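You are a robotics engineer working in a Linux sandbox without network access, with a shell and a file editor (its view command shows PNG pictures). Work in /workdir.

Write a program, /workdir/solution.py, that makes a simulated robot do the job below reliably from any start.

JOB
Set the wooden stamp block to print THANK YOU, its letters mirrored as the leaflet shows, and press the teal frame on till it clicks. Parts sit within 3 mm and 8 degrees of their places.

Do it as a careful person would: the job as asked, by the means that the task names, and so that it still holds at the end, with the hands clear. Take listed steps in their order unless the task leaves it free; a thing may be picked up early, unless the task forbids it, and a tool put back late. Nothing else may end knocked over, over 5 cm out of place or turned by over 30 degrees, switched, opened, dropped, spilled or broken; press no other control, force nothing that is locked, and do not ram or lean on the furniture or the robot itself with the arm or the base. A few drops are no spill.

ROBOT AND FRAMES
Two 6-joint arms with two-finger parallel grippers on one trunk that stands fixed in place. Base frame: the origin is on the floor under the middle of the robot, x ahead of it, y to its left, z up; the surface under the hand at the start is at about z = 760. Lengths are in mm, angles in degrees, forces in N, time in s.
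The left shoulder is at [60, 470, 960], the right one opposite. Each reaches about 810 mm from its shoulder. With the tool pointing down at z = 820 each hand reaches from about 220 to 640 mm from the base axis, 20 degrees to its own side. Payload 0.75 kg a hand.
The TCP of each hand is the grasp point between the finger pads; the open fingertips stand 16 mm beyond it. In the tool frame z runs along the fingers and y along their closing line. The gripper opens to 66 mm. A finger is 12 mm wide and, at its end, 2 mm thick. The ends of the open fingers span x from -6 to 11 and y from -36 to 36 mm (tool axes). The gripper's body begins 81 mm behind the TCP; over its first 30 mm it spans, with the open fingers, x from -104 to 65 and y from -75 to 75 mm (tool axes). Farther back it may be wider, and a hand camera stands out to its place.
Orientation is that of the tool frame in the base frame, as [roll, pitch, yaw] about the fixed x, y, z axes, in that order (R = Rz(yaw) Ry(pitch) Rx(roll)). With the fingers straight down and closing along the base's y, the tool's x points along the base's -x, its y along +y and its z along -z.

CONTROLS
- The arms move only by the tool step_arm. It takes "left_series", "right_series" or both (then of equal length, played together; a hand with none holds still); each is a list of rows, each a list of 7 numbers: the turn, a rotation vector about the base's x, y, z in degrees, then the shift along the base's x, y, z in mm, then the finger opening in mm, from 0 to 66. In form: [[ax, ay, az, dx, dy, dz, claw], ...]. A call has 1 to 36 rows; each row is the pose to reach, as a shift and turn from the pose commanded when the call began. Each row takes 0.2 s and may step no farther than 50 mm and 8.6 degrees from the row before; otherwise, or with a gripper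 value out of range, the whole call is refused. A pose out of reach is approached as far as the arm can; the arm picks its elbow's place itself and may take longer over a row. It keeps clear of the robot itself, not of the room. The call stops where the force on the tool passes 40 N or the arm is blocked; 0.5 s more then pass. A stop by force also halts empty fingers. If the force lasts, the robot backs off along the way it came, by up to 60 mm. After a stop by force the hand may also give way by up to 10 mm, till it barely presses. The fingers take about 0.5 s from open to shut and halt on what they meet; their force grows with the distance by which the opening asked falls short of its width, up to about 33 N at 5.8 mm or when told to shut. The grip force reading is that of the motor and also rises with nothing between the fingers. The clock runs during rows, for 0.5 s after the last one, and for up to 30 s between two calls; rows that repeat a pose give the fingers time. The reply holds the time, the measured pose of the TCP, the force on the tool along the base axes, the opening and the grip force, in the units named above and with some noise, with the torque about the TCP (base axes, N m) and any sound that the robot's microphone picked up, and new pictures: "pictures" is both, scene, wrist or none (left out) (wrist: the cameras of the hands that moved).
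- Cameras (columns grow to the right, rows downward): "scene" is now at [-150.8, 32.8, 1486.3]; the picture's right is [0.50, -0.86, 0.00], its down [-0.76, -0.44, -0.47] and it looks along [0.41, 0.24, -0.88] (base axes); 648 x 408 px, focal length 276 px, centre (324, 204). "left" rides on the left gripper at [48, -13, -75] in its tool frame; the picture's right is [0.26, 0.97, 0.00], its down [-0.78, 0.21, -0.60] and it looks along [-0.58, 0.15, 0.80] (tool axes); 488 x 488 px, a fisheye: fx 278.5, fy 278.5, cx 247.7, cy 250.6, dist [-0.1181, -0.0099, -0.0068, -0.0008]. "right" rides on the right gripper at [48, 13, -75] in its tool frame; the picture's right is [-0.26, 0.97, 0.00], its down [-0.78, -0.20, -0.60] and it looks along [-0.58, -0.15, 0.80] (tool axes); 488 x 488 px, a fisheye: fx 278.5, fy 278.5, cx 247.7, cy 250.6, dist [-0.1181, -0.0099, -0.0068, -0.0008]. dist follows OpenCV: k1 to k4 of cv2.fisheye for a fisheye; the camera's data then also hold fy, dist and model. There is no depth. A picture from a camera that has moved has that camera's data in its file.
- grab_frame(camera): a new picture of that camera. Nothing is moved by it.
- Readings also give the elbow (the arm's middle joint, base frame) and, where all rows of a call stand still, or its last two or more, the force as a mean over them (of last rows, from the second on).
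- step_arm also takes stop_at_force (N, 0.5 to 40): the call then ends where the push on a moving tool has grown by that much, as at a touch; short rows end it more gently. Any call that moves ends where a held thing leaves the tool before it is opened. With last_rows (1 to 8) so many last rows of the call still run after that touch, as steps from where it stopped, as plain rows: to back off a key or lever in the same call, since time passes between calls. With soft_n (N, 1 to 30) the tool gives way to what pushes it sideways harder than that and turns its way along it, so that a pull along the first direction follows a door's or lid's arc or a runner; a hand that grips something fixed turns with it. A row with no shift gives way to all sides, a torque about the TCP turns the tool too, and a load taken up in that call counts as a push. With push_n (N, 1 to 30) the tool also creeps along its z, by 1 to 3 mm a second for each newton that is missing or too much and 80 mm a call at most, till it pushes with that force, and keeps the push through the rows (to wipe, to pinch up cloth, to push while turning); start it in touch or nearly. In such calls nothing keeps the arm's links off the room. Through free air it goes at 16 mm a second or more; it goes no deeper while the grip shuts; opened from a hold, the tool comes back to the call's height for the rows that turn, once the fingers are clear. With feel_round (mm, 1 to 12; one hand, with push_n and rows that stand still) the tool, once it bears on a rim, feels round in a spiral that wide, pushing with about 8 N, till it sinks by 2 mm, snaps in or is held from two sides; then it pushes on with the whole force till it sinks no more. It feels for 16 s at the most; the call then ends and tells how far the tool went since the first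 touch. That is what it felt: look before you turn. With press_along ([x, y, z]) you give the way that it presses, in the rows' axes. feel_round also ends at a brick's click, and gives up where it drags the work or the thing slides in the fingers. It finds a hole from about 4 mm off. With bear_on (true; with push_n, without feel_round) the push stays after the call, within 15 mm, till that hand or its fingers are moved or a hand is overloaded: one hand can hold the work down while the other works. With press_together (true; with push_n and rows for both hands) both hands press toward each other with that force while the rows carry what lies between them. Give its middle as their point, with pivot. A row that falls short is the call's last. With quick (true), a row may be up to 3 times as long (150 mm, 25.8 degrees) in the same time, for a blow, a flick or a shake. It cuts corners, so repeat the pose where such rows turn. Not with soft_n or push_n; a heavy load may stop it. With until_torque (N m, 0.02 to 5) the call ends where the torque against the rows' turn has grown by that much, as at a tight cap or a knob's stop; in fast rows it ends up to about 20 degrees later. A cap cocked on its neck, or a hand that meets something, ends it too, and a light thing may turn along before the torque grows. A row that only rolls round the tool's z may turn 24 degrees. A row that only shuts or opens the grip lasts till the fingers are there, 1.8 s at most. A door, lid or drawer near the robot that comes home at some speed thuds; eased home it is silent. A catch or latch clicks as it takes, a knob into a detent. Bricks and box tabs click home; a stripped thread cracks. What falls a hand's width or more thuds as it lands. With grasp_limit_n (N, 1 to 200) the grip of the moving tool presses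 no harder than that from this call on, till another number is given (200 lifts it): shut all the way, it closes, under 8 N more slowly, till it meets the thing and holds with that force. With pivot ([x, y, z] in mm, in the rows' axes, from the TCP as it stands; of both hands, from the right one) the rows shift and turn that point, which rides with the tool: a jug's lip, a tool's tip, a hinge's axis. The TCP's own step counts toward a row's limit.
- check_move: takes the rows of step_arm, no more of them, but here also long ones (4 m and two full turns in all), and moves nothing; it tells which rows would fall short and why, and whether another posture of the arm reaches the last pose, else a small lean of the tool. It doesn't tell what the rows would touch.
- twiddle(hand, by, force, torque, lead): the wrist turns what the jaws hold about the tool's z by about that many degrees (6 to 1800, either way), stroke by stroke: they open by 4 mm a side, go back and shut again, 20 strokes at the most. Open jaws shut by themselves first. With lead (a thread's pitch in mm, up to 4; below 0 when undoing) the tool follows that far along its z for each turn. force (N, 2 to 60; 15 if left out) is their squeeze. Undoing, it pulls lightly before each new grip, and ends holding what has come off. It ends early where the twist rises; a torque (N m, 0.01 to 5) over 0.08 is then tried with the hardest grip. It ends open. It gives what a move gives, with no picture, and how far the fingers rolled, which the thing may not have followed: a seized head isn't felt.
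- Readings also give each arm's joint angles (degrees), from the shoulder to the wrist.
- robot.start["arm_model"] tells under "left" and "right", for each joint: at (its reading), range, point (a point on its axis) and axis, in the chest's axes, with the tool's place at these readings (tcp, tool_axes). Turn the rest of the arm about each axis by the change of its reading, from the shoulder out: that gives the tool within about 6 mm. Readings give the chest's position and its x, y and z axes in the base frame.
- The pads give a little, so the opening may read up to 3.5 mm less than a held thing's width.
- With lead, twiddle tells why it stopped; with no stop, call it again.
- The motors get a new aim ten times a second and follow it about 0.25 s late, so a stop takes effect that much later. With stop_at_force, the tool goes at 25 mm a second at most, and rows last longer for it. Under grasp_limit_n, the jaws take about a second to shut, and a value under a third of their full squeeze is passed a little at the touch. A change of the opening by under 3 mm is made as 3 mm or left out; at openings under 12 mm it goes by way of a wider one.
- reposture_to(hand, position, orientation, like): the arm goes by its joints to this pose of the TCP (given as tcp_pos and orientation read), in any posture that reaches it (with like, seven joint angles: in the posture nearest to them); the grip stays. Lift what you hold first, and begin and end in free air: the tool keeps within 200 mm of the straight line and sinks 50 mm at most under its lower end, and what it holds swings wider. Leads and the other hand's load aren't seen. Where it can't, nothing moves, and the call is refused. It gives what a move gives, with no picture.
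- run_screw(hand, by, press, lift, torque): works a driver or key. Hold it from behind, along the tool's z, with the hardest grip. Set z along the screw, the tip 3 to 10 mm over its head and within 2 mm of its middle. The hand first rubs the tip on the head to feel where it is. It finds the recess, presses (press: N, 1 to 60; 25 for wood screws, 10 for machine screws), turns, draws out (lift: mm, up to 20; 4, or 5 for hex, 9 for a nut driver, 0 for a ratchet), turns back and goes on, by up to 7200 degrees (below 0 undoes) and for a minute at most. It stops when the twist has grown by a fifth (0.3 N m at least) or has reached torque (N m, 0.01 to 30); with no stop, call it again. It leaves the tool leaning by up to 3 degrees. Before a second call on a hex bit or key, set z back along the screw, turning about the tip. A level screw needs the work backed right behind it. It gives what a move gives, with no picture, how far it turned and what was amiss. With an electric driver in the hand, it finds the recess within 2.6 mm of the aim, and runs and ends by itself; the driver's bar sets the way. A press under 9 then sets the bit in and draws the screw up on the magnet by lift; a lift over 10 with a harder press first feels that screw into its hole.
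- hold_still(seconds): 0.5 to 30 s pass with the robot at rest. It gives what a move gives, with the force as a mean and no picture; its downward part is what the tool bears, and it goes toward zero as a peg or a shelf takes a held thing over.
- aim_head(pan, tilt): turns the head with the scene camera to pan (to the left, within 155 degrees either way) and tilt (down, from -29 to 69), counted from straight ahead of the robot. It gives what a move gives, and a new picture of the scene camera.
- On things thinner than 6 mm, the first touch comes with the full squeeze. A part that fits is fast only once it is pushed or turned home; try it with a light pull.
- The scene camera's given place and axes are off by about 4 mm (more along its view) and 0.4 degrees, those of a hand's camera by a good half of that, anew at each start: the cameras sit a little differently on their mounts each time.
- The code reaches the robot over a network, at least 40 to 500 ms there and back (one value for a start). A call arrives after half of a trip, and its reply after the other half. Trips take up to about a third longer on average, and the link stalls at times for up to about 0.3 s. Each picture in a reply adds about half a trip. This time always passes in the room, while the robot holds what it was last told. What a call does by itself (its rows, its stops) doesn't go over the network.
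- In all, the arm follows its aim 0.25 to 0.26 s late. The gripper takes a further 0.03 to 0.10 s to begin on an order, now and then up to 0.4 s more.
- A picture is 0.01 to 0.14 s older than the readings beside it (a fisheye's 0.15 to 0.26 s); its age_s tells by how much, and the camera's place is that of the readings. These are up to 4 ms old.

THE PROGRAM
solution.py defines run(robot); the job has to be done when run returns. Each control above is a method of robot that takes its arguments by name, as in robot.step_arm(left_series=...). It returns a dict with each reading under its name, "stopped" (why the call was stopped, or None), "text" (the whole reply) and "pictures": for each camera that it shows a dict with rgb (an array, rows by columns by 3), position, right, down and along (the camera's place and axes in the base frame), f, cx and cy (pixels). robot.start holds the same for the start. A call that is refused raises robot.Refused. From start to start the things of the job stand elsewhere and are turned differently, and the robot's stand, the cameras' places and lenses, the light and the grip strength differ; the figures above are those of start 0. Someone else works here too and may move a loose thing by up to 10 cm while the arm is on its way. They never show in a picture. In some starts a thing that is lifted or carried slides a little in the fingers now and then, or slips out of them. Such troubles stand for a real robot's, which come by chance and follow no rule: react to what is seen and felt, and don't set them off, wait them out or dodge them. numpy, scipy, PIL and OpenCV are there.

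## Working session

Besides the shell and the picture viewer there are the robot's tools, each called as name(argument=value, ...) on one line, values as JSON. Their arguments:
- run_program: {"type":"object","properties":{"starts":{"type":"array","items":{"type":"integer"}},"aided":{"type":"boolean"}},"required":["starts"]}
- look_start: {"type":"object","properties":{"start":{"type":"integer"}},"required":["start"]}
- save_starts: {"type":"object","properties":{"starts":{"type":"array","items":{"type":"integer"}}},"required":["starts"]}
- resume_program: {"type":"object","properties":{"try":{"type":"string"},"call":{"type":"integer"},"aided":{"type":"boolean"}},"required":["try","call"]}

Start 0 reads:
clock: 0.0
left_tcp_pos: [368.9, 196.8, 1023.5]
left_orientation: [179.5, -0.5, -180.0]
left_wrist_force: [0.2, 0.2, -0.4]
left_moment: [-0.03, 0.0, -0.04]
left_opening: 66.0
left_grasp_force: 0.0
left_joint angles: [41.5, 11.0, 0.0, 82.8, 0.0, 87.0, 41.4]
left_elbow: [147.1, 393.1, 1243.0]
right_tcp_pos: [393.5, -140.9, 977.2]
right_orientation: [-179.5, -0.5, -179.9]
right_wrist_force: [0.1, -0.4, 0.1]
right_moment: [0.03, 0.01, 0.01]
right_opening: 66.0
right_grasp_force: 0.0
right_joint angles: [44.6, 23.3, 0.0, 73.4, 0.0, 84.1, 44.5]
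right_elbow: [182.9, -347.9, 1212.0]
chest position: [-0.1, -0.0, 960.1]
chest axes: [[1.0, 0.0, 0.0], [0.0, 1.0, 0.0], [0.0, 0.0, 1.0]]
head pan, tilt: [30.2, 61.9]
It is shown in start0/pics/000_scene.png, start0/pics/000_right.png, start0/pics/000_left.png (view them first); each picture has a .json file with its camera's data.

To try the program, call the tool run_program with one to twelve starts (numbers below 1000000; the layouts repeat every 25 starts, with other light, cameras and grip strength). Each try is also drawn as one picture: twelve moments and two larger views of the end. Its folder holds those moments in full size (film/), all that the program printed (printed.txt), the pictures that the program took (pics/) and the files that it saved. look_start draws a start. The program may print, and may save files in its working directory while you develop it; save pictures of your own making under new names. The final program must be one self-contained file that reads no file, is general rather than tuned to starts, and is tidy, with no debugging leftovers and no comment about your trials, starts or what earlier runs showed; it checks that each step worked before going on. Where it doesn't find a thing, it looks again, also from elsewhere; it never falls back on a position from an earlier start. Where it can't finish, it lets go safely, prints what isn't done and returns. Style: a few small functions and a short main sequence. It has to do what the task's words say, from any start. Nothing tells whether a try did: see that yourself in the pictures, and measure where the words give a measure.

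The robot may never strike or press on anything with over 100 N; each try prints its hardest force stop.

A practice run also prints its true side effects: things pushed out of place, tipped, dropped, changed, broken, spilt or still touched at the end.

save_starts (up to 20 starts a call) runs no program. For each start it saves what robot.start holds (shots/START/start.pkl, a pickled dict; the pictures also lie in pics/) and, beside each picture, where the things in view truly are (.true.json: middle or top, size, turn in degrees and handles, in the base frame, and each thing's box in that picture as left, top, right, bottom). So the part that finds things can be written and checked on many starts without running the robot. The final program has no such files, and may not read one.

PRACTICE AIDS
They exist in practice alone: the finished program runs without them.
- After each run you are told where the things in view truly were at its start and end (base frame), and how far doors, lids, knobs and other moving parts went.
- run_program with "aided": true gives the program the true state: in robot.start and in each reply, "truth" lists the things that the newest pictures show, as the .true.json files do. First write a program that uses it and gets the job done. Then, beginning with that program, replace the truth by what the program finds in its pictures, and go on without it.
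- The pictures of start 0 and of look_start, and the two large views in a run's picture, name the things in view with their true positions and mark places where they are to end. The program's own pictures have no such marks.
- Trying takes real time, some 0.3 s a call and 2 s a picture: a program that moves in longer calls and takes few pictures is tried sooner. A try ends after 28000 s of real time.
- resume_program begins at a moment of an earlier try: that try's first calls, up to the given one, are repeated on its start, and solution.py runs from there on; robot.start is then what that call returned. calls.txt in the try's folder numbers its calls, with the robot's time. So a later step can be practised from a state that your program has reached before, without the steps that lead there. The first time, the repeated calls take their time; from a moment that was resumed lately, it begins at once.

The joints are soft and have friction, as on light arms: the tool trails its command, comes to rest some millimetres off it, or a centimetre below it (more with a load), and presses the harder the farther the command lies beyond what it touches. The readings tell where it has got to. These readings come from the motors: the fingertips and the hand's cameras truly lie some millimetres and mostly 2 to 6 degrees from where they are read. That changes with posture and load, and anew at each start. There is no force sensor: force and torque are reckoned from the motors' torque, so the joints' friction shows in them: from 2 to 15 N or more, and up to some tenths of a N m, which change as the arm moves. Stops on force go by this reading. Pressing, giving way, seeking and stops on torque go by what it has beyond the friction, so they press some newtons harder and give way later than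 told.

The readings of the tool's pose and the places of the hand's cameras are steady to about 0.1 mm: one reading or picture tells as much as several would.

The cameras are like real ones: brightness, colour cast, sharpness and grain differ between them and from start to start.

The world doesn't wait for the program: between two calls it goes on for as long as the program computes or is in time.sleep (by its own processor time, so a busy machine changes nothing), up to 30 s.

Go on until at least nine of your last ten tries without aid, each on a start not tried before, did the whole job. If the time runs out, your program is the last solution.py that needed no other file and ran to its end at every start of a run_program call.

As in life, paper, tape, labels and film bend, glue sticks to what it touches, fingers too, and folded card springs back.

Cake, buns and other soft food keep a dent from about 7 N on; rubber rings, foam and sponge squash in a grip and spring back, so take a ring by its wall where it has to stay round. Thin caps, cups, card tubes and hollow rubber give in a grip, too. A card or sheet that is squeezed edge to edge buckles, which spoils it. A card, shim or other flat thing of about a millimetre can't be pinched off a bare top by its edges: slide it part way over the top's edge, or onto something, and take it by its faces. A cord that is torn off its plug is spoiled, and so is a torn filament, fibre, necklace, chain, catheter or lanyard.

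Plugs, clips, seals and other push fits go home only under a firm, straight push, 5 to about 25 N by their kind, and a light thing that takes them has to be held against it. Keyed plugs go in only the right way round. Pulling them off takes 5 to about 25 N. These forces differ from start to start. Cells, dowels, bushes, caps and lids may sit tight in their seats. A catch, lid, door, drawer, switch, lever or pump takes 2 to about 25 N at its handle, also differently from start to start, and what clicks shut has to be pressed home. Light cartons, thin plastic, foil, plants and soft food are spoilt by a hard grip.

```bash
cd /workdir; ls -laR . | head -50; cat start0/pics/*.json; nproc; free -g
```

```text
.:
total 16
drwxr-xr-x  4 agent agent 4096 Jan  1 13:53 .
drwxr-xr-x 22 root  root  4096 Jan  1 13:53 ..
drwxr-xr-x  2 agent agent 4096 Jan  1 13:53 pics
drwxr-xr-x  3 agent agent 4096 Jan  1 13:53 start0

./pics:
total 8
drwxr-xr-x 2 agent agent 4096 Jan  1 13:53 .
drwxr-xr-x 4 agent agent 4096 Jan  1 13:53 ..

./start0:
total 12
drwxr-xr-x 3 agent agent 4096 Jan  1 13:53 .
drwxr-xr-x 4 agent agent 4096 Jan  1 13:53 ..
drwxr-xr-x 2 agent agent 4096 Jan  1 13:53 pics

./start0/pics:
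total 1136
drwxr-xr-x 2 agent agent   4096 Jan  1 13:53 .
drwxr-xr-x 3 agent agent   4096 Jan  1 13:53 ..
-rw-r--r-- 1 agent agent    274 Jan  1  1970 000_left.json
-rw-r--r-- 1 agent agent 377670 Jan  1  1970 000_left.png
-rw-r--r-- 1 agent agent    278 Jan  1  1970 000_right.json
-rw-r--r-- 1 agent agent 327369 Jan  1  1970 000_right.png
-rw-r--r-- 1 agent agent    195 Jan  1  1970 000_scene.json
-rw-r--r-- 1 agent agent 433104 Jan  1  1970 000_scene.png
{"position": [320.9, 184.7, 1098.9], "right": [-0.2573, 0.9663, 0.0134], "down": [0.7815, 0.1999, 0.5911], "along": [0.5684, 0.1626, -0.8065], "f": 278.5, "cx": 247.7, "cy": 250.6, "fy": 278.5, "dist": [-0.1181, -0.0099, -0.0068, -0.0008], "model": "fisheye", "age_s": 0.22}{"position": [346.4, -126.7, 1054.0], "right": [0.2526, 0.9676, -0.0096], "down": [0.7828, -0.1985, 0.5897], "along": [0.5686, -0.1565, -0.8076], "f": 278.5, "cx": 247.7, "cy": 250.6, "fy": 278.5, "dist": [-0.1181, -0.0099, -0.0068, -0.0008], "model": "fisheye", "age_s": 0.208}{"position": [-150.8, 32.8, 1486.3], "right": [0.5037, -0.8639, 0.0], "down": [-0.7619, -0.4443, -0.4712], "along": [0.4071, 0.2374, -0.882], "f": 276.5, "cx": 324.0, "cy": 204.0, "age_s": 0.033}2
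               total        used        free      shared  buff/cache   available
Mem:               3           0           3           0           0           3
Swap:              0           0           0
```

View /workdir/start0/pics/000_scene.png

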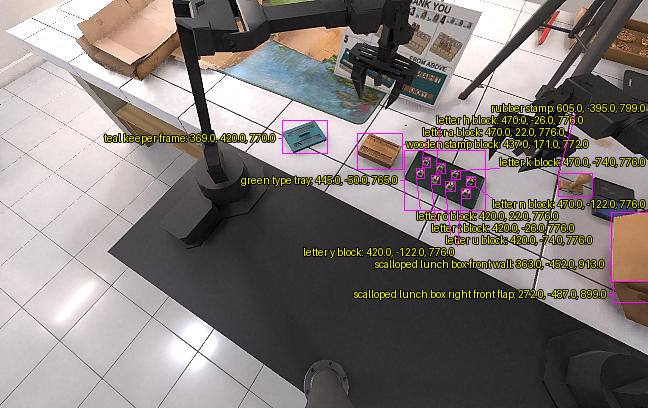

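View /workdir/start0/pics/000_right.png

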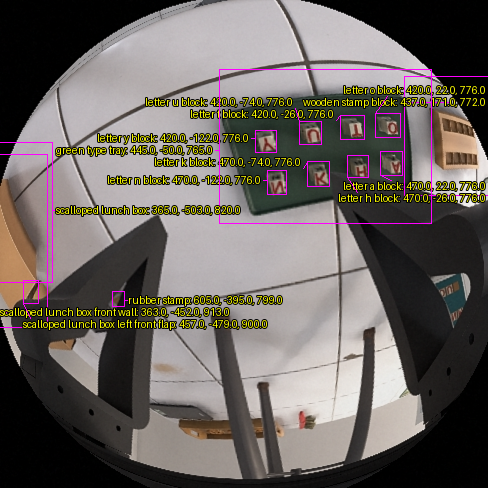

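View /workdir/start0/pics/000_left.png

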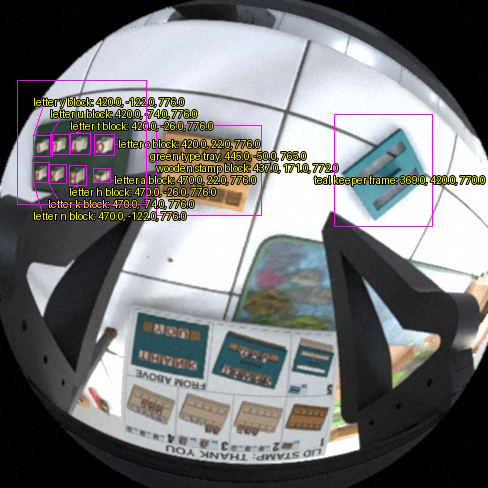

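save_starts(starts=[0,1,2,3,4,5,6,7,8,9,10,11])

```text
shots/0: start.pkl, pics/000_scene.true.json, pics/000_right.true.json, pics/000_left.true.json
shots/1: start.pkl, pics/000_scene.true.json, pics/000_right.true.json, pics/000_left.true.json
shots/2: start.pkl, pics/000_scene.true.json, pics/000_right.true.json, pics/000_left.true.json
shots/3: start.pkl, pics/000_scene.true.json, pics/000_right.true.json, pics/000_left.true.json
shots/4: start.pkl, pics/000_scene.true.json, pics/000_right.true.json, pics/000_left.true.json
shots/5: start.pkl, pics/000_scene.true.json, pics/000_right.true.json, pics/000_left.true.json
shots/6: start.pkl, pics/000_scene.true.json, pics/000_right.true.json, pics/000_left.true.json
shots/7: start.pkl, pics/000_scene.true.json, pics/000_right.true.json, pics/000_left.true.json
shots/8: start.pkl, pics/000_scene.true.json, pics/000_right.true.json, pics/000_left.true.json
shots/9: start.pkl, pics/000_scene.true.json, pics/000_right.true.json, pics/000_left.true.json
shots/10: start.pkl, pics/000_scene.true.json, pics/000_right.true.json, pics/000_left.true.json
shots/11: start.pkl, pics/000_scene.true.json, pics/000_right.true.json, pics/000_left.true.json
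```

look_start(start=1)

```text
clock: 0.0
left_tcp_pos: [336.3, 110.5, 977.0]
left_orientation: [179.4, -0.5, -180.0]
left_wrist_force: [-0.9, 0.3, -0.3]
left_moment: [0.04, -0.03, 0.02]
left_opening: 66.0
left_grasp_force: 0.1
left_joint angles: [52.4, 20.2, 0.0, 78.3, 0.1, 82.3, 52.4]
left_elbow: [156.9, 344.2, 1221.0]
right_tcp_pos: [357.5, -217.5, 1034.6]
right_orientation: [-179.7, -0.4, -179.8]
right_wrist_force: [0.2, 0.1, 0.7]
right_moment: [0.0, 0.01, 0.01]
right_opening: 66.0
right_grasp_force: 0.1
right_joint angles: [40.3, 6.4, 0.0, 86.9, 0.0, 87.3, 40.1]
right_elbow: [131.0, -410.0, 1251.8]
chest position: [0.1, 0.0, 960.0]
chest axes: [[1.0, -0.0002, 0.0], [0.0002, 1.0, 0.0], [0.0, 0.0, 1.0]]
head pan, tilt: [23.0, 57.7]
pictures: runs/002_start1/pics/000_scene.png, runs/002_start1/pics/000_right.png, runs/002_start1/pics/000_left.png
```

```bash
cd /workdir; ls -R shots/0; cat shots/0/pics/000_scene.true.json; echo; python3 -c "
import pickle
d=pickle.load(open('shots/0/start.pkl','rb'))
for k,v in d.items():
    if k=='pictures':
        for c,p in v.items(): print(c,{a:(b.shape if a=='rgb' else b) for a,b in p.items()})
    else: print(k,repr(v))
"; python3 -c "import cv2,scipy,numpy,sys;print(cv2.__version__,scipy.__version__,numpy.__version__,sys.version)"; pip list 2>/dev/null
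```

```text
shots/0:
pics
start.pkl

shots/0/pics:
000_left.json
000_left.png
000_left.true.json
000_right.json
000_right.png
000_right.true.json
000_scene.json
000_scene.png
000_scene.true.json
{"time_s": 0.0, "things": [{"name": "wooden stamp block", "centre": [437.0, 171.0, 772.0], "size": [118.0, 88.0, 24.0], "yaw": -90.0, "tilt": 0, "foot_top_z": [760.0, 784.0], "box": [357, 133, 402, 169]}, {"name": "letter a block", "centre": [470.0, 22.0, 776.0], "size": [18.0, 18.0, 24.0], "yaw": -90.0, "tilt": 0, "foot_top_z": [764.0, 788.0], "box": [422, 157, 430, 167]}, {"name": "letter h block", "centre": [470.0, -26.0, 776.0], "size": [18.0, 18.0, 24.0], "yaw": -90.0, "tilt": 0, "foot_top_z": [764.0, 788.0], "box": [436, 163, 445, 173]}, {"name": "letter k block", "centre": [470.0, -74.0, 776.0], "size": [18.0, 18.0, 24.0], "yaw": -90.0, "tilt": 0, "foot_top_z": [764.0, 788.0], "box": [451, 170, 460, 179]}, {"name": "letter n block", "centre": [470.0, -122.0, 776.0], "size": [18.0, 18.0, 24.0], "yaw": -90.0, "tilt": 0, "foot_top_z": [764.0, 788.0], "box": [466, 176, 475, 186]}, {"name": "letter o block", "centre": [420.0, 22.0, 776.0], "size": [18.0, 18.0, 24.0], "yaw": -90.0, "tilt": 0, "foot_top_z": [764.0, 788.0], "box": [416, 168, 424, 178]}, {"name": "letter t block", "centre": [420.0, -26.0, 776.0], "size": [18.0, 18.0, 24.0], "yaw": -90.0, "tilt": 0, "foot_top_z": [764.0, 788.0], "box": [431, 175, 440, 184]}, {"name": "letter u block", "centre": [420.0, -74.0, 776.0], "size": [18.0, 18.0, 24.0], "yaw": -90.0, "tilt": 0, "foot_top_z": [764.0, 788.0], "box": [445, 181, 455, 191]}, {"name": "letter y block", "centre": [420.0, -122.0, 776.0], "size": [18.0, 18.0, 24.0], "yaw": -90.0, "tilt": 0, "foot_top_z": [764.0, 788.0], "box": [461, 188, 470, 198]}, {"name": "teal keeper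 frame", "centre": [369.0, 420.0, 770.0], "size": [125.0, 95.0, 21.0], "yaw": 148.0, "tilt": 0, "foot_top_z": [760.0, 781.0], "box": [282, 120, 327, 153]}, {"name": "green type tray", "centre": [445.0, -50.0, 765.0], "size": [220.0, 130.0, 10.0], "yaw": -90.0, "tilt": 0, "foot_top_z": [760.0, 770.0], "box": [404, 150, 485, 210]}, {"name": "scalloped lunch box front wall", "centre": [363.0, -452.0, 913.0], "handles": [[364.0, -463.0, 938.0]], "moves": "turns", "axis": [1.0, 0.04, 0.0], "pivot": [363.0, -437.0, 880.0], "now": 71.9, "shut_open": [0.0, 90.0], "box": [611, 212, 648, 281]}, {"name": "scalloped lunch box left front flap", "centre": [457.0, -479.0, 900.0], "moves": "turns", "axis": [-0.02, 0.41, -0.91], "pivot": [450.0, -449.0, 913.0], "now": 82.5, "shut_open": [0.0, 90.0]}, {"name": "scalloped lunch box right front flap", "centre": [272.0, -487.0, 899.0], "moves": "turns", "axis": [0.02, -0.41, 0.91], "pivot": [276.0, -456.0, 913.0], "now": 82.6, "shut_open": [0.0, 90.0], "box": [613, 281, 648, 302]}, {"name": "rubber stamp", "centre": [605.0, -395.0, 799.0], "size": [62.0, 32.0, 78.0], "yaw": -82.0, "tilt": 0, "foot_top_z": [760.0, 838.0], "handles": [[605.0, -395.0, 821.0]], "box": [558, 173, 592, 196]}, {"name": "scalloped lunch box", "centre": [365.0, -503.0, 820.0], "size": [177.0, 177.0, 1.0], "yaw": -178.0, "tilt": 42, "foot_top_z": [760.0, 880.0]}]}
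stopped None
text 'clock: 0.0\nleft_tcp_pos: [368.9, 196.8, 1023.5]\nleft_orientation: [179.5, -0.5, -180.0]\nleft_wrist_force: [0.2, 0.2, -0.4]\nleft_moment: [-0.03, 0.0, -0.04]\nleft_opening: 66.0\nleft_grasp_force: 0.0\nleft_joint angles: [41.5, 11.0, 0.0, 82.8, 0.0, 87.0, 41.4]\nleft_elbow: [147.1, 393.1, 1243.0]\nright_tcp_pos: [393.5, -140.9, 977.2]\nright_orientation: [-179.5, -0.5, -179.9]\nright_wrist_force: [0.1, -0.4, 0.1]\nright_moment: [0.03, 0.01, 0.01]\nright_opening: 66.0\nright_grasp_force: 0.0\nright_joint angles: [44.6, 23.3, 0.0, 73.4, 0.0, 84.1, 44.5]\nright_elbow: [182.9, -347.9, 1212.0]\nchest position: [-0.1, -0.0, 960.1]\nchest axes: [[1.0, 0.0, 0.0], [0.0, 1.0, 0.0], [0.0, 0.0, 1.0]]\nhead pan, tilt: [30.2, 61.9]'
clock 0.0
left_tcp_pos [368.9, 196.8, 1023.5]
left_orientation [179.5, -0.5, -180.0]
left_wrist_force [0.2, 0.2, -0.4]
left_moment [-0.03, 0.0, -0.04]
left_opening 66.0
left_grasp_force 0.0
left_joint angles [41.5, 11.0, 0.0, 82.8, 0.0, 87.0, 41.4]
left_elbow [147.1, 393.1, 1243.0]
right_tcp_pos [393.5, -140.9, 977.2]
right_orientation [-179.5, -0.5, -179.9]
right_wrist_force [0.1, -0.4, 0.1]
right_moment [0.03, 0.01, 0.01]
right_opening 66.0
right_grasp_force 0.0
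right_joint angles [44.6, 23.3, 0.0, 73.4, 0.0, 84.1, 44.5]
right_elbow [182.9, -347.9, 1212.0]
chest position [-0.1, -0.0, 960.1]
chest axes [[1.0, 0.0, 0.0], [0.0, 1.0, 0.0], [0.0, 0.0, 1.0]]
head pan, tilt [30.2, 61.9]
scene {'position': array([-150.8,   32.8, 1486.3]), 'right': array([ 0.5037, -0.8639,  0.    ]), 'down': array([-0.7619, -0.4443, -0.4712]), 'along': array([ 0.4071,  0.2374, -0.882 ]), 'f': 276.5, 'cx': 324.0, 'cy': 204.0, 'age_s': 0.033, 'rgb': (408, 648, 3)}
right {'position': array([ 346.4, -126.7, 1054. ]), 'right': array([ 0.2526,  0.9676, -0.0096]), 'down': array([ 0.7828, -0.1985,  0.5897]), 'along': array([ 0.5686, -0.1565, -0.8076]), 'f': 278.5, 'cx': 247.7, 'cy': 250.6, 'fy': 278.5, 'dist': array([-0.1181, -0.0099, -0.0068, -0.0008]), 'model': 'fisheye', 'age_s': 0.208, 'rgb': (488, 488, 3)}
left {'position': array([ 320.9,  184.7, 1098.9]), 'right': array([-0.2573,  0.9663,  0.0134]), 'down': array([0.7815, 0.1999, 0.5911]), 'along': array([ 0.5684,  0.1626, -0.8065]), 'f': 278.5, 'cx': 247.7, 'cy': 250.6, 'fy': 278.5, 'dist': array([-0.1181, -0.0099, -0.0068, -0.0008]), 'model': 'fisheye', 'age_s': 0.22, 'rgb': (488, 488, 3)}
arm_model {'left': {'at': [41.47, 10.97, 0.0, 82.82, -0.02, 86.95, 41.43], 'range': [[-175.0, 175.0], [-104.0, 70.0], [0.0, 0.0], [2.0, 178.0], [-175.0, 175.0], [-105.0, 126.0], [-175.0, 175.0]], 'point': [[60.0, 470.0, -48.0], [60.0, 470.0, 0.0], [60.0, 470.0, 0.0], [146.6, 393.5, 283.2], [296.1, 261.3, 270.0], [370.9, 195.3, 263.4], [369.9, 196.2, 158.6]], 'axis': [[0.0, 0.0, -1.0], [0.6622, 0.7493, 0.0], [0.0, 0.0, 0.0], [0.6622, 0.7493, 0.0], [-0.7477, 0.6608, 0.066], [0.6622, 0.7493, 0.0004], [0.0094, -0.0089, 0.9999]], 'slides': [False, False, False, False, False, False, False], 'tcp': [369.1, 197.0, 63.6], 'tool_axes':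 [[-1.0, -0.0002, 0.0086], [-0.0001, 1.0, 0.0089], [-0.0086, 0.0089, -0.9999]]}, 'right': {'at': [44.64, 23.29, 0.0, 73.41, 0.04, 84.08, 44.47], 'range': [[-175.0, 175.0], [-104.0, 70.0], [0.0, 0.0], [2.0, 178.0], [-175.0, 175.0], [-105.0, 126.0], [-175.0, 175.0]], 'point': [[60.0, -470.0, -48.1], [60.0, -470.0, 0.0], [60.0, -470.0, 0.0], [183.3, -348.2, 252.0], [324.7, -208.7, 228.7], [395.3, -138.9, 217.0], [394.3, -139.8, 112.2]], 'axis': [[0.0, 0.0, 1.0], [-0.7026, 0.7116, 0.0], [0.0, 0.0, 0.0], [-0.7026, 0.7116, 0.0], [0.7067, 0.6978, -0.1168], [-0.7026, 0.7116, 0.0006], [-0.0101, -0.0092, -0.9999]], 'slides': [False, False, False, False, False, False, False], 'tcp': [393.4, -140.7, 17.2], 'tool_axes': [[-1.0, -0.0021, 0.0094], [-0.0022, 1.0, -0.0091], [-0.0093, -0.0092, -0.9999]]}}
4.12.0 1.16.1 2.3.5 3.13.15 (main, Aug  5 2026, 12:25:43) [GCC 15.3.0]
```

View /workdir/runs/002_start1/pics/000_scene.png

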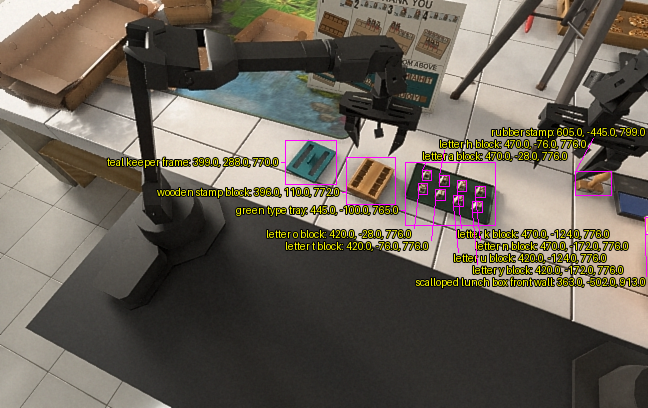

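save_starts(starts=[12,13,14,15,16,17,18,19,20,21,22,23,24,25,26])

```text
shots/12: start.pkl, pics/000_scene.true.json, pics/000_right.true.json, pics/000_left.true.json
shots/13: start.pkl, pics/000_scene.true.json, pics/000_right.true.json, pics/000_left.true.json
shots/14: start.pkl, pics/000_scene.true.json, pics/000_right.true.json, pics/000_left.true.json
shots/15: start.pkl, pics/000_scene.true.json, pics/000_right.true.json, pics/000_left.true.json
shots/16: start.pkl, pics/000_scene.true.json, pics/000_right.true.json, pics/000_left.true.json
shots/17: start.pkl, pics/000_scene.true.json, pics/000_right.true.json, pics/000_left.true.json
shots/18: start.pkl, pics/000_scene.true.json, pics/000_right.true.json, pics/000_left.true.json
shots/19: start.pkl, pics/000_scene.true.json, pics/000_right.true.json, pics/000_left.true.json
shots/20: start.pkl, pics/000_scene.true.json, pics/000_right.true.json, pics/000_left.true.json
shots/21: start.pkl, pics/000_scene.true.json, pics/000_right.true.json, pics/000_left.true.json
shots/22: start.pkl, pics/000_scene.true.json, pics/000_right.true.json, pics/000_left.true.json
shots/23: start.pkl, pics/000_scene.true.json, pics/000_right.true.json, pics/000_left.true.json
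shots/24: start.pkl, pics/000_scene.true.json, pics/000_right.true.json, pics/000_left.true.json
shots/25: start.pkl, pics/000_scene.true.json, pics/000_right.true.json, pics/000_left.true.json
shots/26: start.pkl, pics/000_scene.true.json, pics/000_right.true.json, pics/000_left.true.json
```

```bash
cd /workdir; python3 -c "
import json,pickle
for s in range(27):
    t={}
    for c in ['scene','left','right']:
        for x in json.load(open(f'shots/{s}/pics/000_{c}.true.json'))['things']: t[x['name']]=x
    d=pickle.load(open(f'shots/{s}/start.pkl','rb'))
    f=lambda n:(t[n]['centre'],t[n]['yaw']) if n in t else None
    print(s,'blk',f('wooden stamp block'),'frm',f('teal keeper frame'),'tray',f('green type tray'),'L',d['left_tcp_pos'],'R',d['right_tcp_pos'])
    print('    ',' '.join(f'{l}:{t[\"letter %s block\"%l][\"centre\"][:2]}/{t[\"letter %s block\"%l][\"yaw\"]:.0f}' for l in 'ahknotuy'), [ (n,t[n]['centre']) for n in t if 'letter' not in n and n not in ('wooden stamp block','teal keeper frame','green type tray') and 'lunch' not in n])
"
python3 -c "
import cv2
for c in ['left','right','scene']:
    im=cv2.imread(f'shots/0/pics/000_{c}.png'); cv2.imwrite(f'/tmp/{c}.png',cv2.resize(im,None,fx=2.5,fy=2.5,interpolation=cv2.INTER_CUBIC))
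"
```

```text
0 blk ([437.0, 171.0, 772.0], -90.0) frm ([369.0, 420.0, 770.0], 148.0) tray ([445.0, -50.0, 765.0], -90.0) L [368.9, 196.8, 1023.5] R [393.5, -140.9, 977.2]
     a:[470.0, 22.0]/-90 h:[470.0, -26.0]/-90 k:[470.0, -74.0]/-90 n:[470.0, -122.0]/-90 o:[420.0, 22.0]/-90 t:[420.0, -26.0]/-90 u:[420.0, -74.0]/-90 y:[420.0, -122.0]/-90 [('rubber stamp', [605.0, -395.0, 799.0])]
1 blk ([396.0, 110.0, 772.0], -8.0) frm ([399.0, 288.0, 770.0], -8.0) tray ([445.0, -100.0, 765.0], -90.0) L [336.3, 110.5, 977.0] R [357.5, -217.5, 1034.6]
     a:[470.0, -28.0]/-90 h:[470.0, -76.0]/-90 k:[470.0, -124.0]/-90 n:[470.0, -172.0]/-90 o:[420.0, -28.0]/-90 t:[420.0, -76.0]/-90 u:[420.0, -124.0]/-90 y:[420.0, -172.0]/-90 [('rubber stamp', [605.0, -445.0, 799.0])]
2 blk ([444.0, 159.0, 772.0], 19.0) frm ([476.0, 348.0, 773.0], 129.0) tray ([445.0, -50.0, 765.0], -90.0) L [316.7, 158.7, 1036.3] R [336.4, -108.7, 1034.1]
     a:[470.0, 22.0]/-90 h:[470.0, -26.0]/-90 k:[470.0, -74.0]/-90 n:[470.0, -122.0]/-90 o:[420.0, 22.0]/-90 t:[420.0, -26.0]/-90 u:[420.0, -74.0]/-90 y:[420.0, -122.0]/-90 []
3 blk ([454.0, 162.0, 772.0], 155.0) frm ([379.0, 322.0, 770.0], -111.0) tray ([445.0, -100.0, 765.0], -90.0) L [341.5, 95.3, 1045.3] R [309.0, -173.0, 1083.8]
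     a:[470.0, -28.0]/-90 h:[470.0, -76.0]/-90 k:[470.0, -124.0]/-90 n:[470.0, -172.0]/-90 o:[420.0, -28.0]/-90 t:[420.0, -76.0]/-90 u:[420.0, -124.0]/-90 y:[420.0, -172.0]/-90 []
4 blk ([498.0, 175.0, 772.0], 35.0) frm ([471.0, 368.0, 773.0], -64.0) tray ([441.0, -49.0, 765.0], -94.0) L [376.3, 181.7, 1009.5] R [324.2, -142.3, 1038.3]
     a:[471.0, 21.0]/-94 h:[468.0, -27.0]/-94 k:[465.0, -75.0]/-94 n:[462.0, -123.0]/-94 o:[421.0, 24.0]/-94 t:[418.0, -24.0]/-94 u:[415.0, -72.0]/-94 y:[412.0, -120.0]/-94 []
5 blk ([408.0, 168.0, 772.0], 65.0) frm ([464.0, 351.0, 772.0], 86.0) tray ([445.0, -50.0, 765.0], -90.0) L [377.4, 179.9, 1009.5] R [388.6, -152.8, 976.7]
     a:[470.0, 22.0]/-90 h:[470.0, -26.0]/-90 k:[470.0, -74.0]/-90 n:[470.0, -122.0]/-90 o:[420.0, 22.0]/-90 t:[420.0, -26.0]/-90 u:[420.0, -74.0]/-90 y:[420.0, -122.0]/-90 [('rubber stamp', [605.0, -395.0, 799.0])]
6 blk ([395.0, 145.0, 772.0], -11.0) frm ([492.0, 437.0, 773.0], 45.0) tray ([445.0, -50.0, 765.0], -90.0) L [332.8, 122.1, 1035.0] R [378.4, -177.2, 978.2]
     a:[470.0, 22.0]/-90 h:[470.0, -26.0]/-90 k:[470.0, -74.0]/-90 n:[470.0, -122.0]/-90 o:[420.0, 22.0]/-90 t:[420.0, -26.0]/-90 u:[420.0, -74.0]/-90 y:[420.0, -122.0]/-90 [('rubber stamp', [605.0, -395.0, 799.0])]
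7 blk ([408.0, 178.0, 772.0], 134.0) frm ([472.0, 395.0, 773.0], -170.0) tray ([443.0, -54.0, 765.0], -91.0) L [365.5, 203.6, 1029.1] R [333.7, -114.9, 977.3]
     a:[470.0, 17.0]/-91 h:[469.0, -31.0]/-91 k:[468.0, -79.0]/-91 n:[466.0, -127.0]/-91 o:[420.0, 18.0]/-91 t:[419.0, -30.0]/-91 u:[418.0, -78.0]/-91 y:[416.0, -126.0]/-91 [('rubber stamp', [605.0, -395.0, 799.0])]
8 blk ([399.0, 169.0, 772.0], 145.0) frm ([471.0, 415.0, 773.0], -55.0) tray ([445.0, -50.0, 765.0], -90.0) L [384.8, 164.1, 978.0] R [324.8, -140.7, 1016.5]
     a:[470.0, 22.0]/-90 h:[470.0, -26.0]/-90 k:[470.0, -74.0]/-90 n:[470.0, -122.0]/-90 o:[420.0, 22.0]/-90 t:[420.0, -26.0]/-90 u:[420.0, -74.0]/-90 y:[420.0, -122.0]/-90 []
9 blk ([475.0, 196.0, 772.0], -139.0) frm ([382.0, 397.0, 770.0], 97.0) tray ([440.0, -49.0, 765.0], -97.0) L [387.4, 157.0, 977.1] R [326.6, -137.0, 1001.2]
     a:[473.0, 20.0]/-97 h:[468.0, -28.0]/-97 k:[462.0, -76.0]/-97 n:[457.0, -124.0]/-97 o:[423.0, 25.0]/-97 t:[418.0, -22.0]/-97 u:[412.0, -70.0]/-97 y:[407.0, -118.0]/-97 []
10 blk ([442.0, 142.0, 772.0], 21.0) frm ([383.0, 368.0, 770.0], -120.0) tray ([445.0, -50.0, 765.0], -90.0) L [317.3, 158.0, 1077.8] R [272.0, -99.9, 1084.3]
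     a:[470.0, 22.0]/-90 h:[470.0, -26.0]/-90 k:[470.0, -74.0]/-90 n:[470.0, -122.0]/-90 o:[420.0, 22.0]/-90 t:[420.0, -26.0]/-90 u:[420.0, -74.0]/-90 y:[420.0, -122.0]/-90 []
11 blk ([490.0, 150.0, 772.0], 138.0) frm ([486.0, 404.0, 773.0], -164.0) tray ([444.0, -53.0, 765.0], -91.0) L [324.1, 141.8, 1028.5] R [370.4, -193.3, 1035.5]
     a:[470.0, 19.0]/-91 h:[469.0, -29.0]/-91 k:[469.0, -77.0]/-91 n:[468.0, -125.0]/-91 o:[420.0, 20.0]/-91 t:[419.0, -28.0]/-91 u:[419.0, -76.0]/-91 y:[418.0, -124.0]/-91 []
12 blk ([460.0, 148.0, 772.0], -160.0) frm ([434.0, 436.0, 772.0], -21.0) tray ([445.0, -50.0, 765.0], -90.0) L [331.6, 124.8, 1019.7] R [314.3, -162.7, 1099.3]
     a:[470.0, 22.0]/-90 h:[470.0, -26.0]/-90 k:[470.0, -74.0]/-90 n:[470.0, -122.0]/-90 o:[420.0, 22.0]/-90 t:[420.0, -26.0]/-90 u:[420.0, -74.0]/-90 y:[420.0, -122.0]/-90 []
13 blk ([461.0, 176.0, 772.0], -151.0) frm ([465.0, 360.0, 773.0], 18.0) tray ([446.0, -43.0, 765.0], -89.0) L [329.9, 130.8, 1039.2] R [317.2, -158.0, 1074.8]
     a:[469.0, 30.0]/-89 h:[470.0, -18.0]/-89 k:[471.0, -66.0]/-89 n:[473.0, -114.0]/-89 o:[419.0, 28.0]/-89 t:[420.0, -20.0]/-89 u:[421.0, -68.0]/-89 y:[423.0, -116.0]/-89 []
14 blk ([430.0, 100.0, 772.0], 28.0) frm ([369.0, 310.0, 770.0], 74.0) tray ([445.0, -100.0, 765.0], -90.0) L [327.6, 134.5, 1032.7] R [305.0, -180.4, 1106.9]
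     a:[470.0, -28.0]/-90 h:[470.0, -76.0]/-90 k:[470.0, -124.0]/-90 n:[470.0, -172.0]/-90 o:[420.0, -28.0]/-90 t:[420.0, -76.0]/-90 u:[420.0, -124.0]/-90 y:[420.0, -172.0]/-90 []
15 blk ([514.0, 157.0, 772.0], -77.0) frm ([373.0, 346.0, 770.0], -124.0) tray ([445.0, -50.0, 765.0], -90.0) L [322.3, 146.9, 1006.4] R [326.1, -138.3, 1061.2]
     a:[470.0, 22.0]/-90 h:[470.0, -26.0]/-90 k:[470.0, -74.0]/-90 n:[470.0, -122.0]/-90 o:[420.0, 22.0]/-90 t:[420.0, -26.0]/-90 u:[420.0, -74.0]/-90 y:[420.0, -122.0]/-90 []
16 blk ([418.0, 141.0, 772.0], -174.0) frm ([398.0, 286.0, 770.0], -51.0) tray ([445.0, -50.0, 765.0], -90.0) L [318.0, 156.9, 1039.6] R [375.2, -185.0, 1013.6]
     a:[470.0, 22.0]/-90 h:[470.0, -26.0]/-90 k:[470.0, -74.0]/-90 n:[470.0, -122.0]/-90 o:[420.0, 22.0]/-90 t:[420.0, -26.0]/-90 u:[420.0, -74.0]/-90 y:[420.0, -122.0]/-90 [('rubber stamp', [605.0, -395.0, 799.0])]
17 blk ([409.0, 126.0, 772.0], -117.0) frm ([369.0, 337.0, 770.0], -156.0) tray ([445.0, -150.0, 765.0], -90.0) L [349.7, 56.5, 1024.7] R [361.7, -210.3, 1029.4]
     a:[470.0, -78.0]/-90 h:[470.0, -126.0]/-90 k:[470.0, -174.0]/-90 n:[470.0, -222.0]/-90 o:[420.0, -78.0]/-90 t:[420.0, -126.0]/-90 u:[420.0, -174.0]/-90 y:[420.0, -222.0]/-90 [('rubber stamp', [605.0, -495.0, 799.0])]
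18 blk ([404.0, 164.0, 772.0], -60.0) frm ([443.0, 383.0, 772.0], -15.0) tray ([450.0, -41.0, 765.0], -90.0) L [320.6, 151.1, 1018.3] R [264.0, -119.6, 1093.2]
     a:[475.0, 31.0]/-90 h:[475.0, -17.0]/-90 k:[474.0, -65.0]/-90 n:[474.0, -113.0]/-90 o:[425.0, 31.0]/-90 t:[425.0, -17.0]/-90 u:[424.0, -65.0]/-90 y:[424.0, -113.0]/-90 []
19 blk ([400.0, 163.0, 772.0], 153.0) frm ([387.0, 367.0, 770.0], 135.0) tray ([445.0, -50.0, 765.0], -90.0) L [311.3, 169.7, 1065.0] R [315.4, -161.1, 1053.4]
     a:[470.0, 22.0]/-90 h:[470.0, -26.0]/-90 k:[470.0, -74.0]/-90 n:[470.0, -122.0]/-90 o:[420.0, 22.0]/-90 t:[420.0, -26.0]/-90 u:[420.0, -74.0]/-90 y:[420.0, -122.0]/-90 []
20 blk ([476.0, 155.0, 772.0], 33.0) frm ([453.0, 406.0, 772.0], -112.0) tray ([445.0, -50.0, 765.0], -90.0) L [336.9, 108.8, 1001.5] R [391.7, -145.0, 977.2]
     a:[470.0, 22.0]/-90 h:[470.0, -26.0]/-90 k:[470.0, -74.0]/-90 n:[470.0, -122.0]/-90 o:[420.0, 22.0]/-90 t:[420.0, -26.0]/-90 u:[420.0, -74.0]/-90 y:[420.0, -122.0]/-90 [('rubber stamp', [605.0, -395.0, 799.0])]
21 blk ([436.0, 110.0, 772.0], -35.0) frm ([427.0, 307.0, 772.0], -151.0) tray ([448.0, -141.0, 765.0], -91.0) L [348.5, 61.5, 976.6] R [390.8, -293.4, 1045.0]
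     a:[475.0, -69.0]/-91 h:[474.0, -117.0]/-91 k:[473.0, -165.0]/-91 n:[471.0, -213.0]/-91 o:[425.0, -68.0]/-91 t:[424.0, -116.0]/-91 u:[423.0, -164.0]/-91 y:[421.0, -212.0]/-91 [('rubber stamp', [605.0, -495.0, 799.0])]
22 blk ([481.0, 151.0, 772.0], 161.0) frm ([385.0, 364.0, 770.0], 77.0) tray ([445.0, -50.0, 765.0], -90.0) L [330.1, 129.1, 1041.6] R [376.2, -184.3, 1020.3]
     a:[470.0, 22.0]/-90 h:[470.0, -26.0]/-90 k:[470.0, -74.0]/-90 n:[470.0, -122.0]/-90 o:[420.0, 22.0]/-90 t:[420.0, -26.0]/-90 u:[420.0, -74.0]/-90 y:[420.0, -122.0]/-90 [('rubber stamp', [605.0, -395.0, 799.0])]
23 blk ([445.0, 86.0, 772.0], -106.0) frm ([457.0, 252.0, 772.0], 111.0) tray ([445.0, -144.0, 765.0], -94.0) L [339.6, 100.7, 1045.6] R [292.0, -200.7, 1106.4]
     a:[474.0, -73.0]/-94 h:[471.0, -121.0]/-94 k:[468.0, -169.0]/-94 n:[465.0, -217.0]/-94 o:[425.0, -70.0]/-94 t:[421.0, -118.0]/-94 u:[418.0, -166.0]/-94 y:[415.0, -214.0]/-94 []
24 blk ([479.0, 176.0, 772.0], -129.0) frm ([370.0, 403.0, 770.0], 7.0) tray ([448.0, -53.0, 765.0], -90.0) L [321.5, 149.0, 1058.1] R [267.6, -111.8, 1083.5]
     a:[472.0, 19.0]/-90 h:[473.0, -29.0]/-90 k:[473.0, -77.0]/-90 n:[473.0, -125.0]/-90 o:[422.0, 19.0]/-90 t:[423.0, -29.0]/-90 u:[423.0, -77.0]/-90 y:[423.0, -125.0]/-90 []
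25 blk ([437.0, 171.0, 772.0], -90.0) frm ([369.0, 420.0, 770.0], 148.0) tray ([445.0, -50.0, 765.0], -90.0) L [363.7, 206.5, 1015.9] R [372.4, -190.3, 1029.0]
     a:[470.0, 22.0]/-90 h:[470.0, -26.0]/-90 k:[470.0, -74.0]/-90 n:[470.0, -122.0]/-90 o:[420.0, 22.0]/-90 t:[420.0, -26.0]/-90 u:[420.0, -74.0]/-90 y:[420.0, -122.0]/-90 []
26 blk ([396.0, 110.0, 772.0], -8.0) frm ([399.0, 288.0, 770.0], -8.0) tray ([445.0, -100.0, 765.0], -90.0) L [340.8, 94.8, 976.8] R [315.3, -160.9, 1036.5]
     a:[470.0, -28.0]/-90 h:[470.0, -76.0]/-90 k:[470.0, -124.0]/-90 n:[470.0, -172.0]/-90 o:[420.0, -28.0]/-90 t:[420.0, -76.0]/-90 u:[420.0, -124.0]/-90 y:[420.0, -172.0]/-90 []
```

View /tmp/left.png

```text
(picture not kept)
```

View /tmp/right.png

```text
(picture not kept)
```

View /tmp/scene.png

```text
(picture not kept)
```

```bash
mkdir -p /workdir/dev; cd /workdir; cat > dev/base.py <<'EOF'
import math, pickle
import numpy as np, cv2
from scipy.spatial.transform import Rotation as Rot
np.set_printoptions(precision=2, suppress=True, linewidth=170)

def rpy(o): return Rot.from_euler('xyz', o, degrees=True).as_matrix()
def rotv(v): return Rot.from_rotvec(np.asarray(v, float), degrees=True).as_matrix()
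def vec(R): return Rot.from_matrix(R).as_rotvec(degrees=True)
def down(yaw): return rotv([0,0,yaw]) @ np.diag([-1.,1,-1])

class Bot:
    def __init__(s, robot):
        s.r = robot; s.last = robot.start; s.claw = {'left':66,'right':66}; s.log=[]
    def pose(s,h): return np.array(s.last[h+'_tcp_pos']), rpy(s.last[h+'_orientation'])
    def keep(s, rep, tag=''):
        s.last = {**s.last, **rep}
        s.log.append((tag, rep)); return rep
    def rel(s,h,d,a=(0,0,0),claw=None,speed=30,turn=7,hold=1,tag='',**kw):
        d=np.array(d,float); a=np.array(a,float)
        if claw is not None: s.claw[h]=claw
        n=max(1,math.ceil(np.linalg.norm(d)/speed),math.ceil(np.linalg.norm(a)/turn))
        rows=[[*(a*k/n),*(d*k/n),s.claw[h]] for k in list(range(1,n+1))+[n]*hold]
        return s.keep(s.r.step_arm(**{h+'_series':[[float(x) for x in r] for r in rows]},**kw),tag)
    def to(s,h,p,R,**kw):
        p0,R0=s.pose(h)
        return s.rel(h,np.array(p)-p0,vec(R@R0.T),**kw)
    def snap(s,h,tag=''):
        rep=s.r.grab_frame(camera=h); s.keep(rep,tag); return rep['pictures'][h]
    def save(s): pickle.dump(s.log,open('log.pkl','wb'))
EOF
cat > dev/e1.py <<'EOF'
def run(robot):
    b=Bot(robot)
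    T={t['name']:t for t in robot.start['truth']}
    print(type(robot.start['truth']))
    def show(h):
        print(h,b.last[h+'_tcp_pos'],b.last[h+'_orientation'],b.last[h+'_wrist_force'],b.last[h+'_joint angles'],b.last['stopped'])
    try:
        for p,y in [([437,171,880],0),([437,171,830],0),([437,171,830],-90),([437,171,850],90),([437,171,880],0),([369,420,840],0),([369,420,830],58),([369,420,900],0)]:
            r=b.to('left',p,down(y)); show('left'); r=b.to('left',p,down(y)); show('left'); b.snap('left')
        print(r['text']); print(b.log[-1][1]['text']); print(b.log[-1][1].keys())
        for p,t in [([540,220,930],-35),([570,250,900],-45),([570,180,900],-45)]:
            b.to('left',p,rotv([0,t,0])@down(0)); show('left'); b.snap('left')
        b.to('left',[370,300,950],down(0))
        for p,y in [([430,-74,880],0),([420,-74,830],0),([420,-74,830],90),([420,-74,830],-90),([400,-150,950],0)]:
            r=b.to('right',p,down(y)); show('right');r=b.to('right',p,down(y)); show('right'); b.snap('right')
        b.keep(robot.aim_head(pan=15,tilt=40))
    finally: b.save()
EOF
cat dev/base.py dev/e1.py > solution.py
```

```text
(no output)
```

run_program(starts=[0], aided=true)

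```text
start 0: the program ran to its end; ended at 66 s after 47 calls; force stops 0; side effects: none; picture: runs/004_start0/film.png
truly, at the start (base frame, mm): wooden stamp block middle [437.0, 171.0, 772.0], turned -90.0 degrees; letter a block middle [470.0, 22.0, 776.0], turned -90.0 degrees; letter h block middle [470.0, -26.0, 776.0], turned -90.0 degrees; letter k block middle [470.0, -74.0, 776.0], turned -90.0 degrees; letter n block middle [470.0, -122.0, 776.0], turned -90.0 degrees; letter o block middle [420.0, 22.0, 776.0], turned -90.0 degrees; letter t block middle [420.0, -26.0, 776.0], turned -90.0 degrees; letter u block middle [420.0, -74.0, 776.0], turned -90.0 degrees; letter y block middle [420.0, -122.0, 776.0], turned -90.0 degrees; teal keeper frame middle [369.0, 420.0, 770.0], turned 148.0 degrees; green type tray middle [445.0, -50.0, 765.0], turned -90.0 degrees; scalloped lunch box front wall middle [363.0, -452.0, 913.0], turned to 71.9 degrees (shut 0.0, open 90.0); scalloped lunch box left front flap middle [457.0, -479.0, 900.0], turned to 82.5 degrees (shut 0.0, open 90.0); scalloped lunch box right front flap middle [272.0, -487.0, 899.0], turned to 82.6 degrees (shut 0.0, open 90.0); rubber stamp middle [605.0, -395.0, 799.0], turned -82.0 degrees; scalloped lunch box middle [365.0, -503.0, 820.0], turned -178.0 degrees
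truly, at the end (base frame, mm): wooden stamp block middle [437.0, 171.0, 772.0], turned -90.0 degrees; letter a block middle [470.0, 22.0, 776.0], turned -90.0 degrees; letter h block middle [470.0, -26.0, 776.0], turned -90.0 degrees; letter k block middle [470.0, -74.0, 776.0], turned -90.0 degrees; letter n block middle [470.0, -122.0, 776.0], turned -90.0 degrees; letter o block middle [420.0, 22.0, 776.0], turned -90.0 degrees; letter t block middle [420.0, -26.0, 776.0], turned -90.0 degrees; letter u block middle [420.0, -74.0, 776.0], turned -90.0 degrees; letter y block middle [420.0, -122.0, 776.0], turned -90.0 degrees; teal keeper frame middle [369.0, 420.0, 770.0], turned 148.0 degrees; green type tray middle [445.0, -50.0, 765.0], turned -90.0 degrees; rubber stamp middle [605.0, -395.0, 799.0], turned -82.0 degrees; scalloped lunch box front wall middle [363.0, -452.0, 913.0], turned to 71.9 degrees (shut 0.0, open 90.0); lid stamp leaflet middle [804.0, 285.0, 896.0], turned -88.0 degrees; scalloped lunch box middle [365.0, -503.0, 820.0], turned -178.0 degrees; scalloped lunch box right front flap middle [272.0, -487.0, 899.0], turned to 82.6 degrees (shut 0.0, open 90.0)
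truly, parts that move: scalloped lunch box front wall turns from 0 (shut) to 90 (open) degrees: 71.9 at the start, 71.9 to 71.9 on the way, 71.9 at the end; scalloped lunch box left front flap turns from 0 (shut) to 90 (open) degrees: 82.5 at the start, 82.5 to 82.5 on the way, 82.5 at the end; scalloped lunch box right front flap turns from 0 (shut) to 90 (open) degrees: 82.6 at the start, 82.6 to 82.6 on the way, 82.6 at the end
 [1.5, 1.3, -9.3] [9.2, 1.7, 0.0, 122.6, 0.4, 57.9, 9.4] None
left [368.2, 419.5, 898.9] [-180.0, -0.4, 179.8] [0.2, 1.8, -8.8] [9.2, 0.2, 0.0, 122.2, 0.1, 58.0, 8.9] None
clock: 35.9
left_tcp_pos: [368.2, 419.5, 898.9]
left_orientation: [-180.0, -0.4, 179.8]
left_wrist_force: [0.2, 1.8, -8.8]
left_moment: [-0.07, 0.22, 0.03]
left_opening: 66.0
left_grasp_force: 0.0
left_joint angles: [9.2, 0.2, 0.0, 122.2, 0.1, 58.0, 8.9]
left_elbow: [119.9, 459.9, 1260.0]
right_tcp_pos: [393.1, -141.1, 976.4]
right_orientation: [-179.6, -0.6, -179.9]
right_wrist_force: [0.2, 2.6, -0.5]
right_moment: [-0.05, -0.03, -0.03]
right_opening: 66.0
right_grasp_force: 0.0
right_joint angles: [44.6, 23.1, 0.0, 73.8, 0.1, 83.8, 44.4]
right_elbow: [182.9, -349.0, 1212.0]
left joints allow a turn about the tool's z of: [180.0, -160.0]
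chest position: [-0.1, -0.0, 960.1]
chest axes: [[1.0, 0.0, 0.0], [0.0, 1.0, 0.0], [0.0, 0.0, 1.0]]
head pan, tilt: [30.2, 61.9]
taken
dict_keys(['stopped', 'text', 'taken', 'truth', 'pictures'])
left [541.1, 223.0, 936.3] [179.6, 36.2, 179.8] [-12.9, 9.6, 1.0] [34.3, 21.4, 0.0, 92.2, -31.6, 39.9, 54.0] None
left [574.6, 245.1, 904.7] [-179.1, 45.8, -179.8] [1.3, -3.7, 5.2] [30.9, 25.0, 0.0, 97.8, -55.2, 25.8, 75.0] None
left [568.1, 183.9, 894.8] [179.5, 44.6, 179.7] [-12.9, 12.7, 1.3] [38.0, 31.2, 0.0, 88.6, -51.5, 33.8, 75.2] None
right [428.3, -77.5, 882.9] [-179.7, 0.0, -179.9] [-12.0, -13.3, 2.0] [46.9, 42.0, 0.0, 59.6, -0.1, 78.6, 46.7] None
right [432.3, -73.1, 880.2] [179.9, 0.3, -179.9] [-15.2, -16.6, -1.1] [46.9, 43.2, 0.0, 57.9, -0.1, 78.6, 46.7] None
right [419.1, -72.9, 833.1] [179.6, 0.2, 179.7] [2.8, 3.3, 3.9] [47.8, 44.1, 0.0, 65.5, 0.2, 69.9, 48.1] None
right [418.6, -73.7, 828.9] [179.9, 0.0, 179.9] [-3.4, -4.6, 4.1] [47.8, 44.6, 0.0, 65.6, 0.1, 69.9, 47.9] None
right [419.2, -73.9, 827.5] [178.8, -0.2, -89.9] [-14.2, -13.5, 1.1] [47.5, 45.5, 0.0, 64.2, 0.7, 71.3, -42.9] None
right [421.6, -74.9, 825.5] [179.7, -0.4, -89.8] [3.7, 4.2, 1.6] [47.5, 45.4, 0.0, 64.6, 0.0, 70.5, -42.7] None
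right [419.4, -73.0, 833.7] [-179.4, 1.8, 42.4] [-7.2, -9.2, 1.4] [47.6, 45.7, 0.0, 62.4, 0.8, 73.6, -175.1] None
right [418.5, -72.3, 834.0] [-179.7, 1.8, 42.7] [-9.2, -10.4, 0.0] [47.8, 45.7, 0.0, 62.4, 0.4, 73.6, -175.1] None
right [417.6, -71.2, 833.9] [179.9, 1.7, 43.1] [-7.8, -10.1, 0.1] [48.1, 45.7, 0.0, 62.4, 0.1, 73.6, -175.1] None
right [416.7, -70.6, 833.6] [179.6, 1.7, 43.4] [-2.1, -2.5, 1.1] [48.3, 45.7, 0.0, 62.4, -0.3, 73.6, -175.1] None
```

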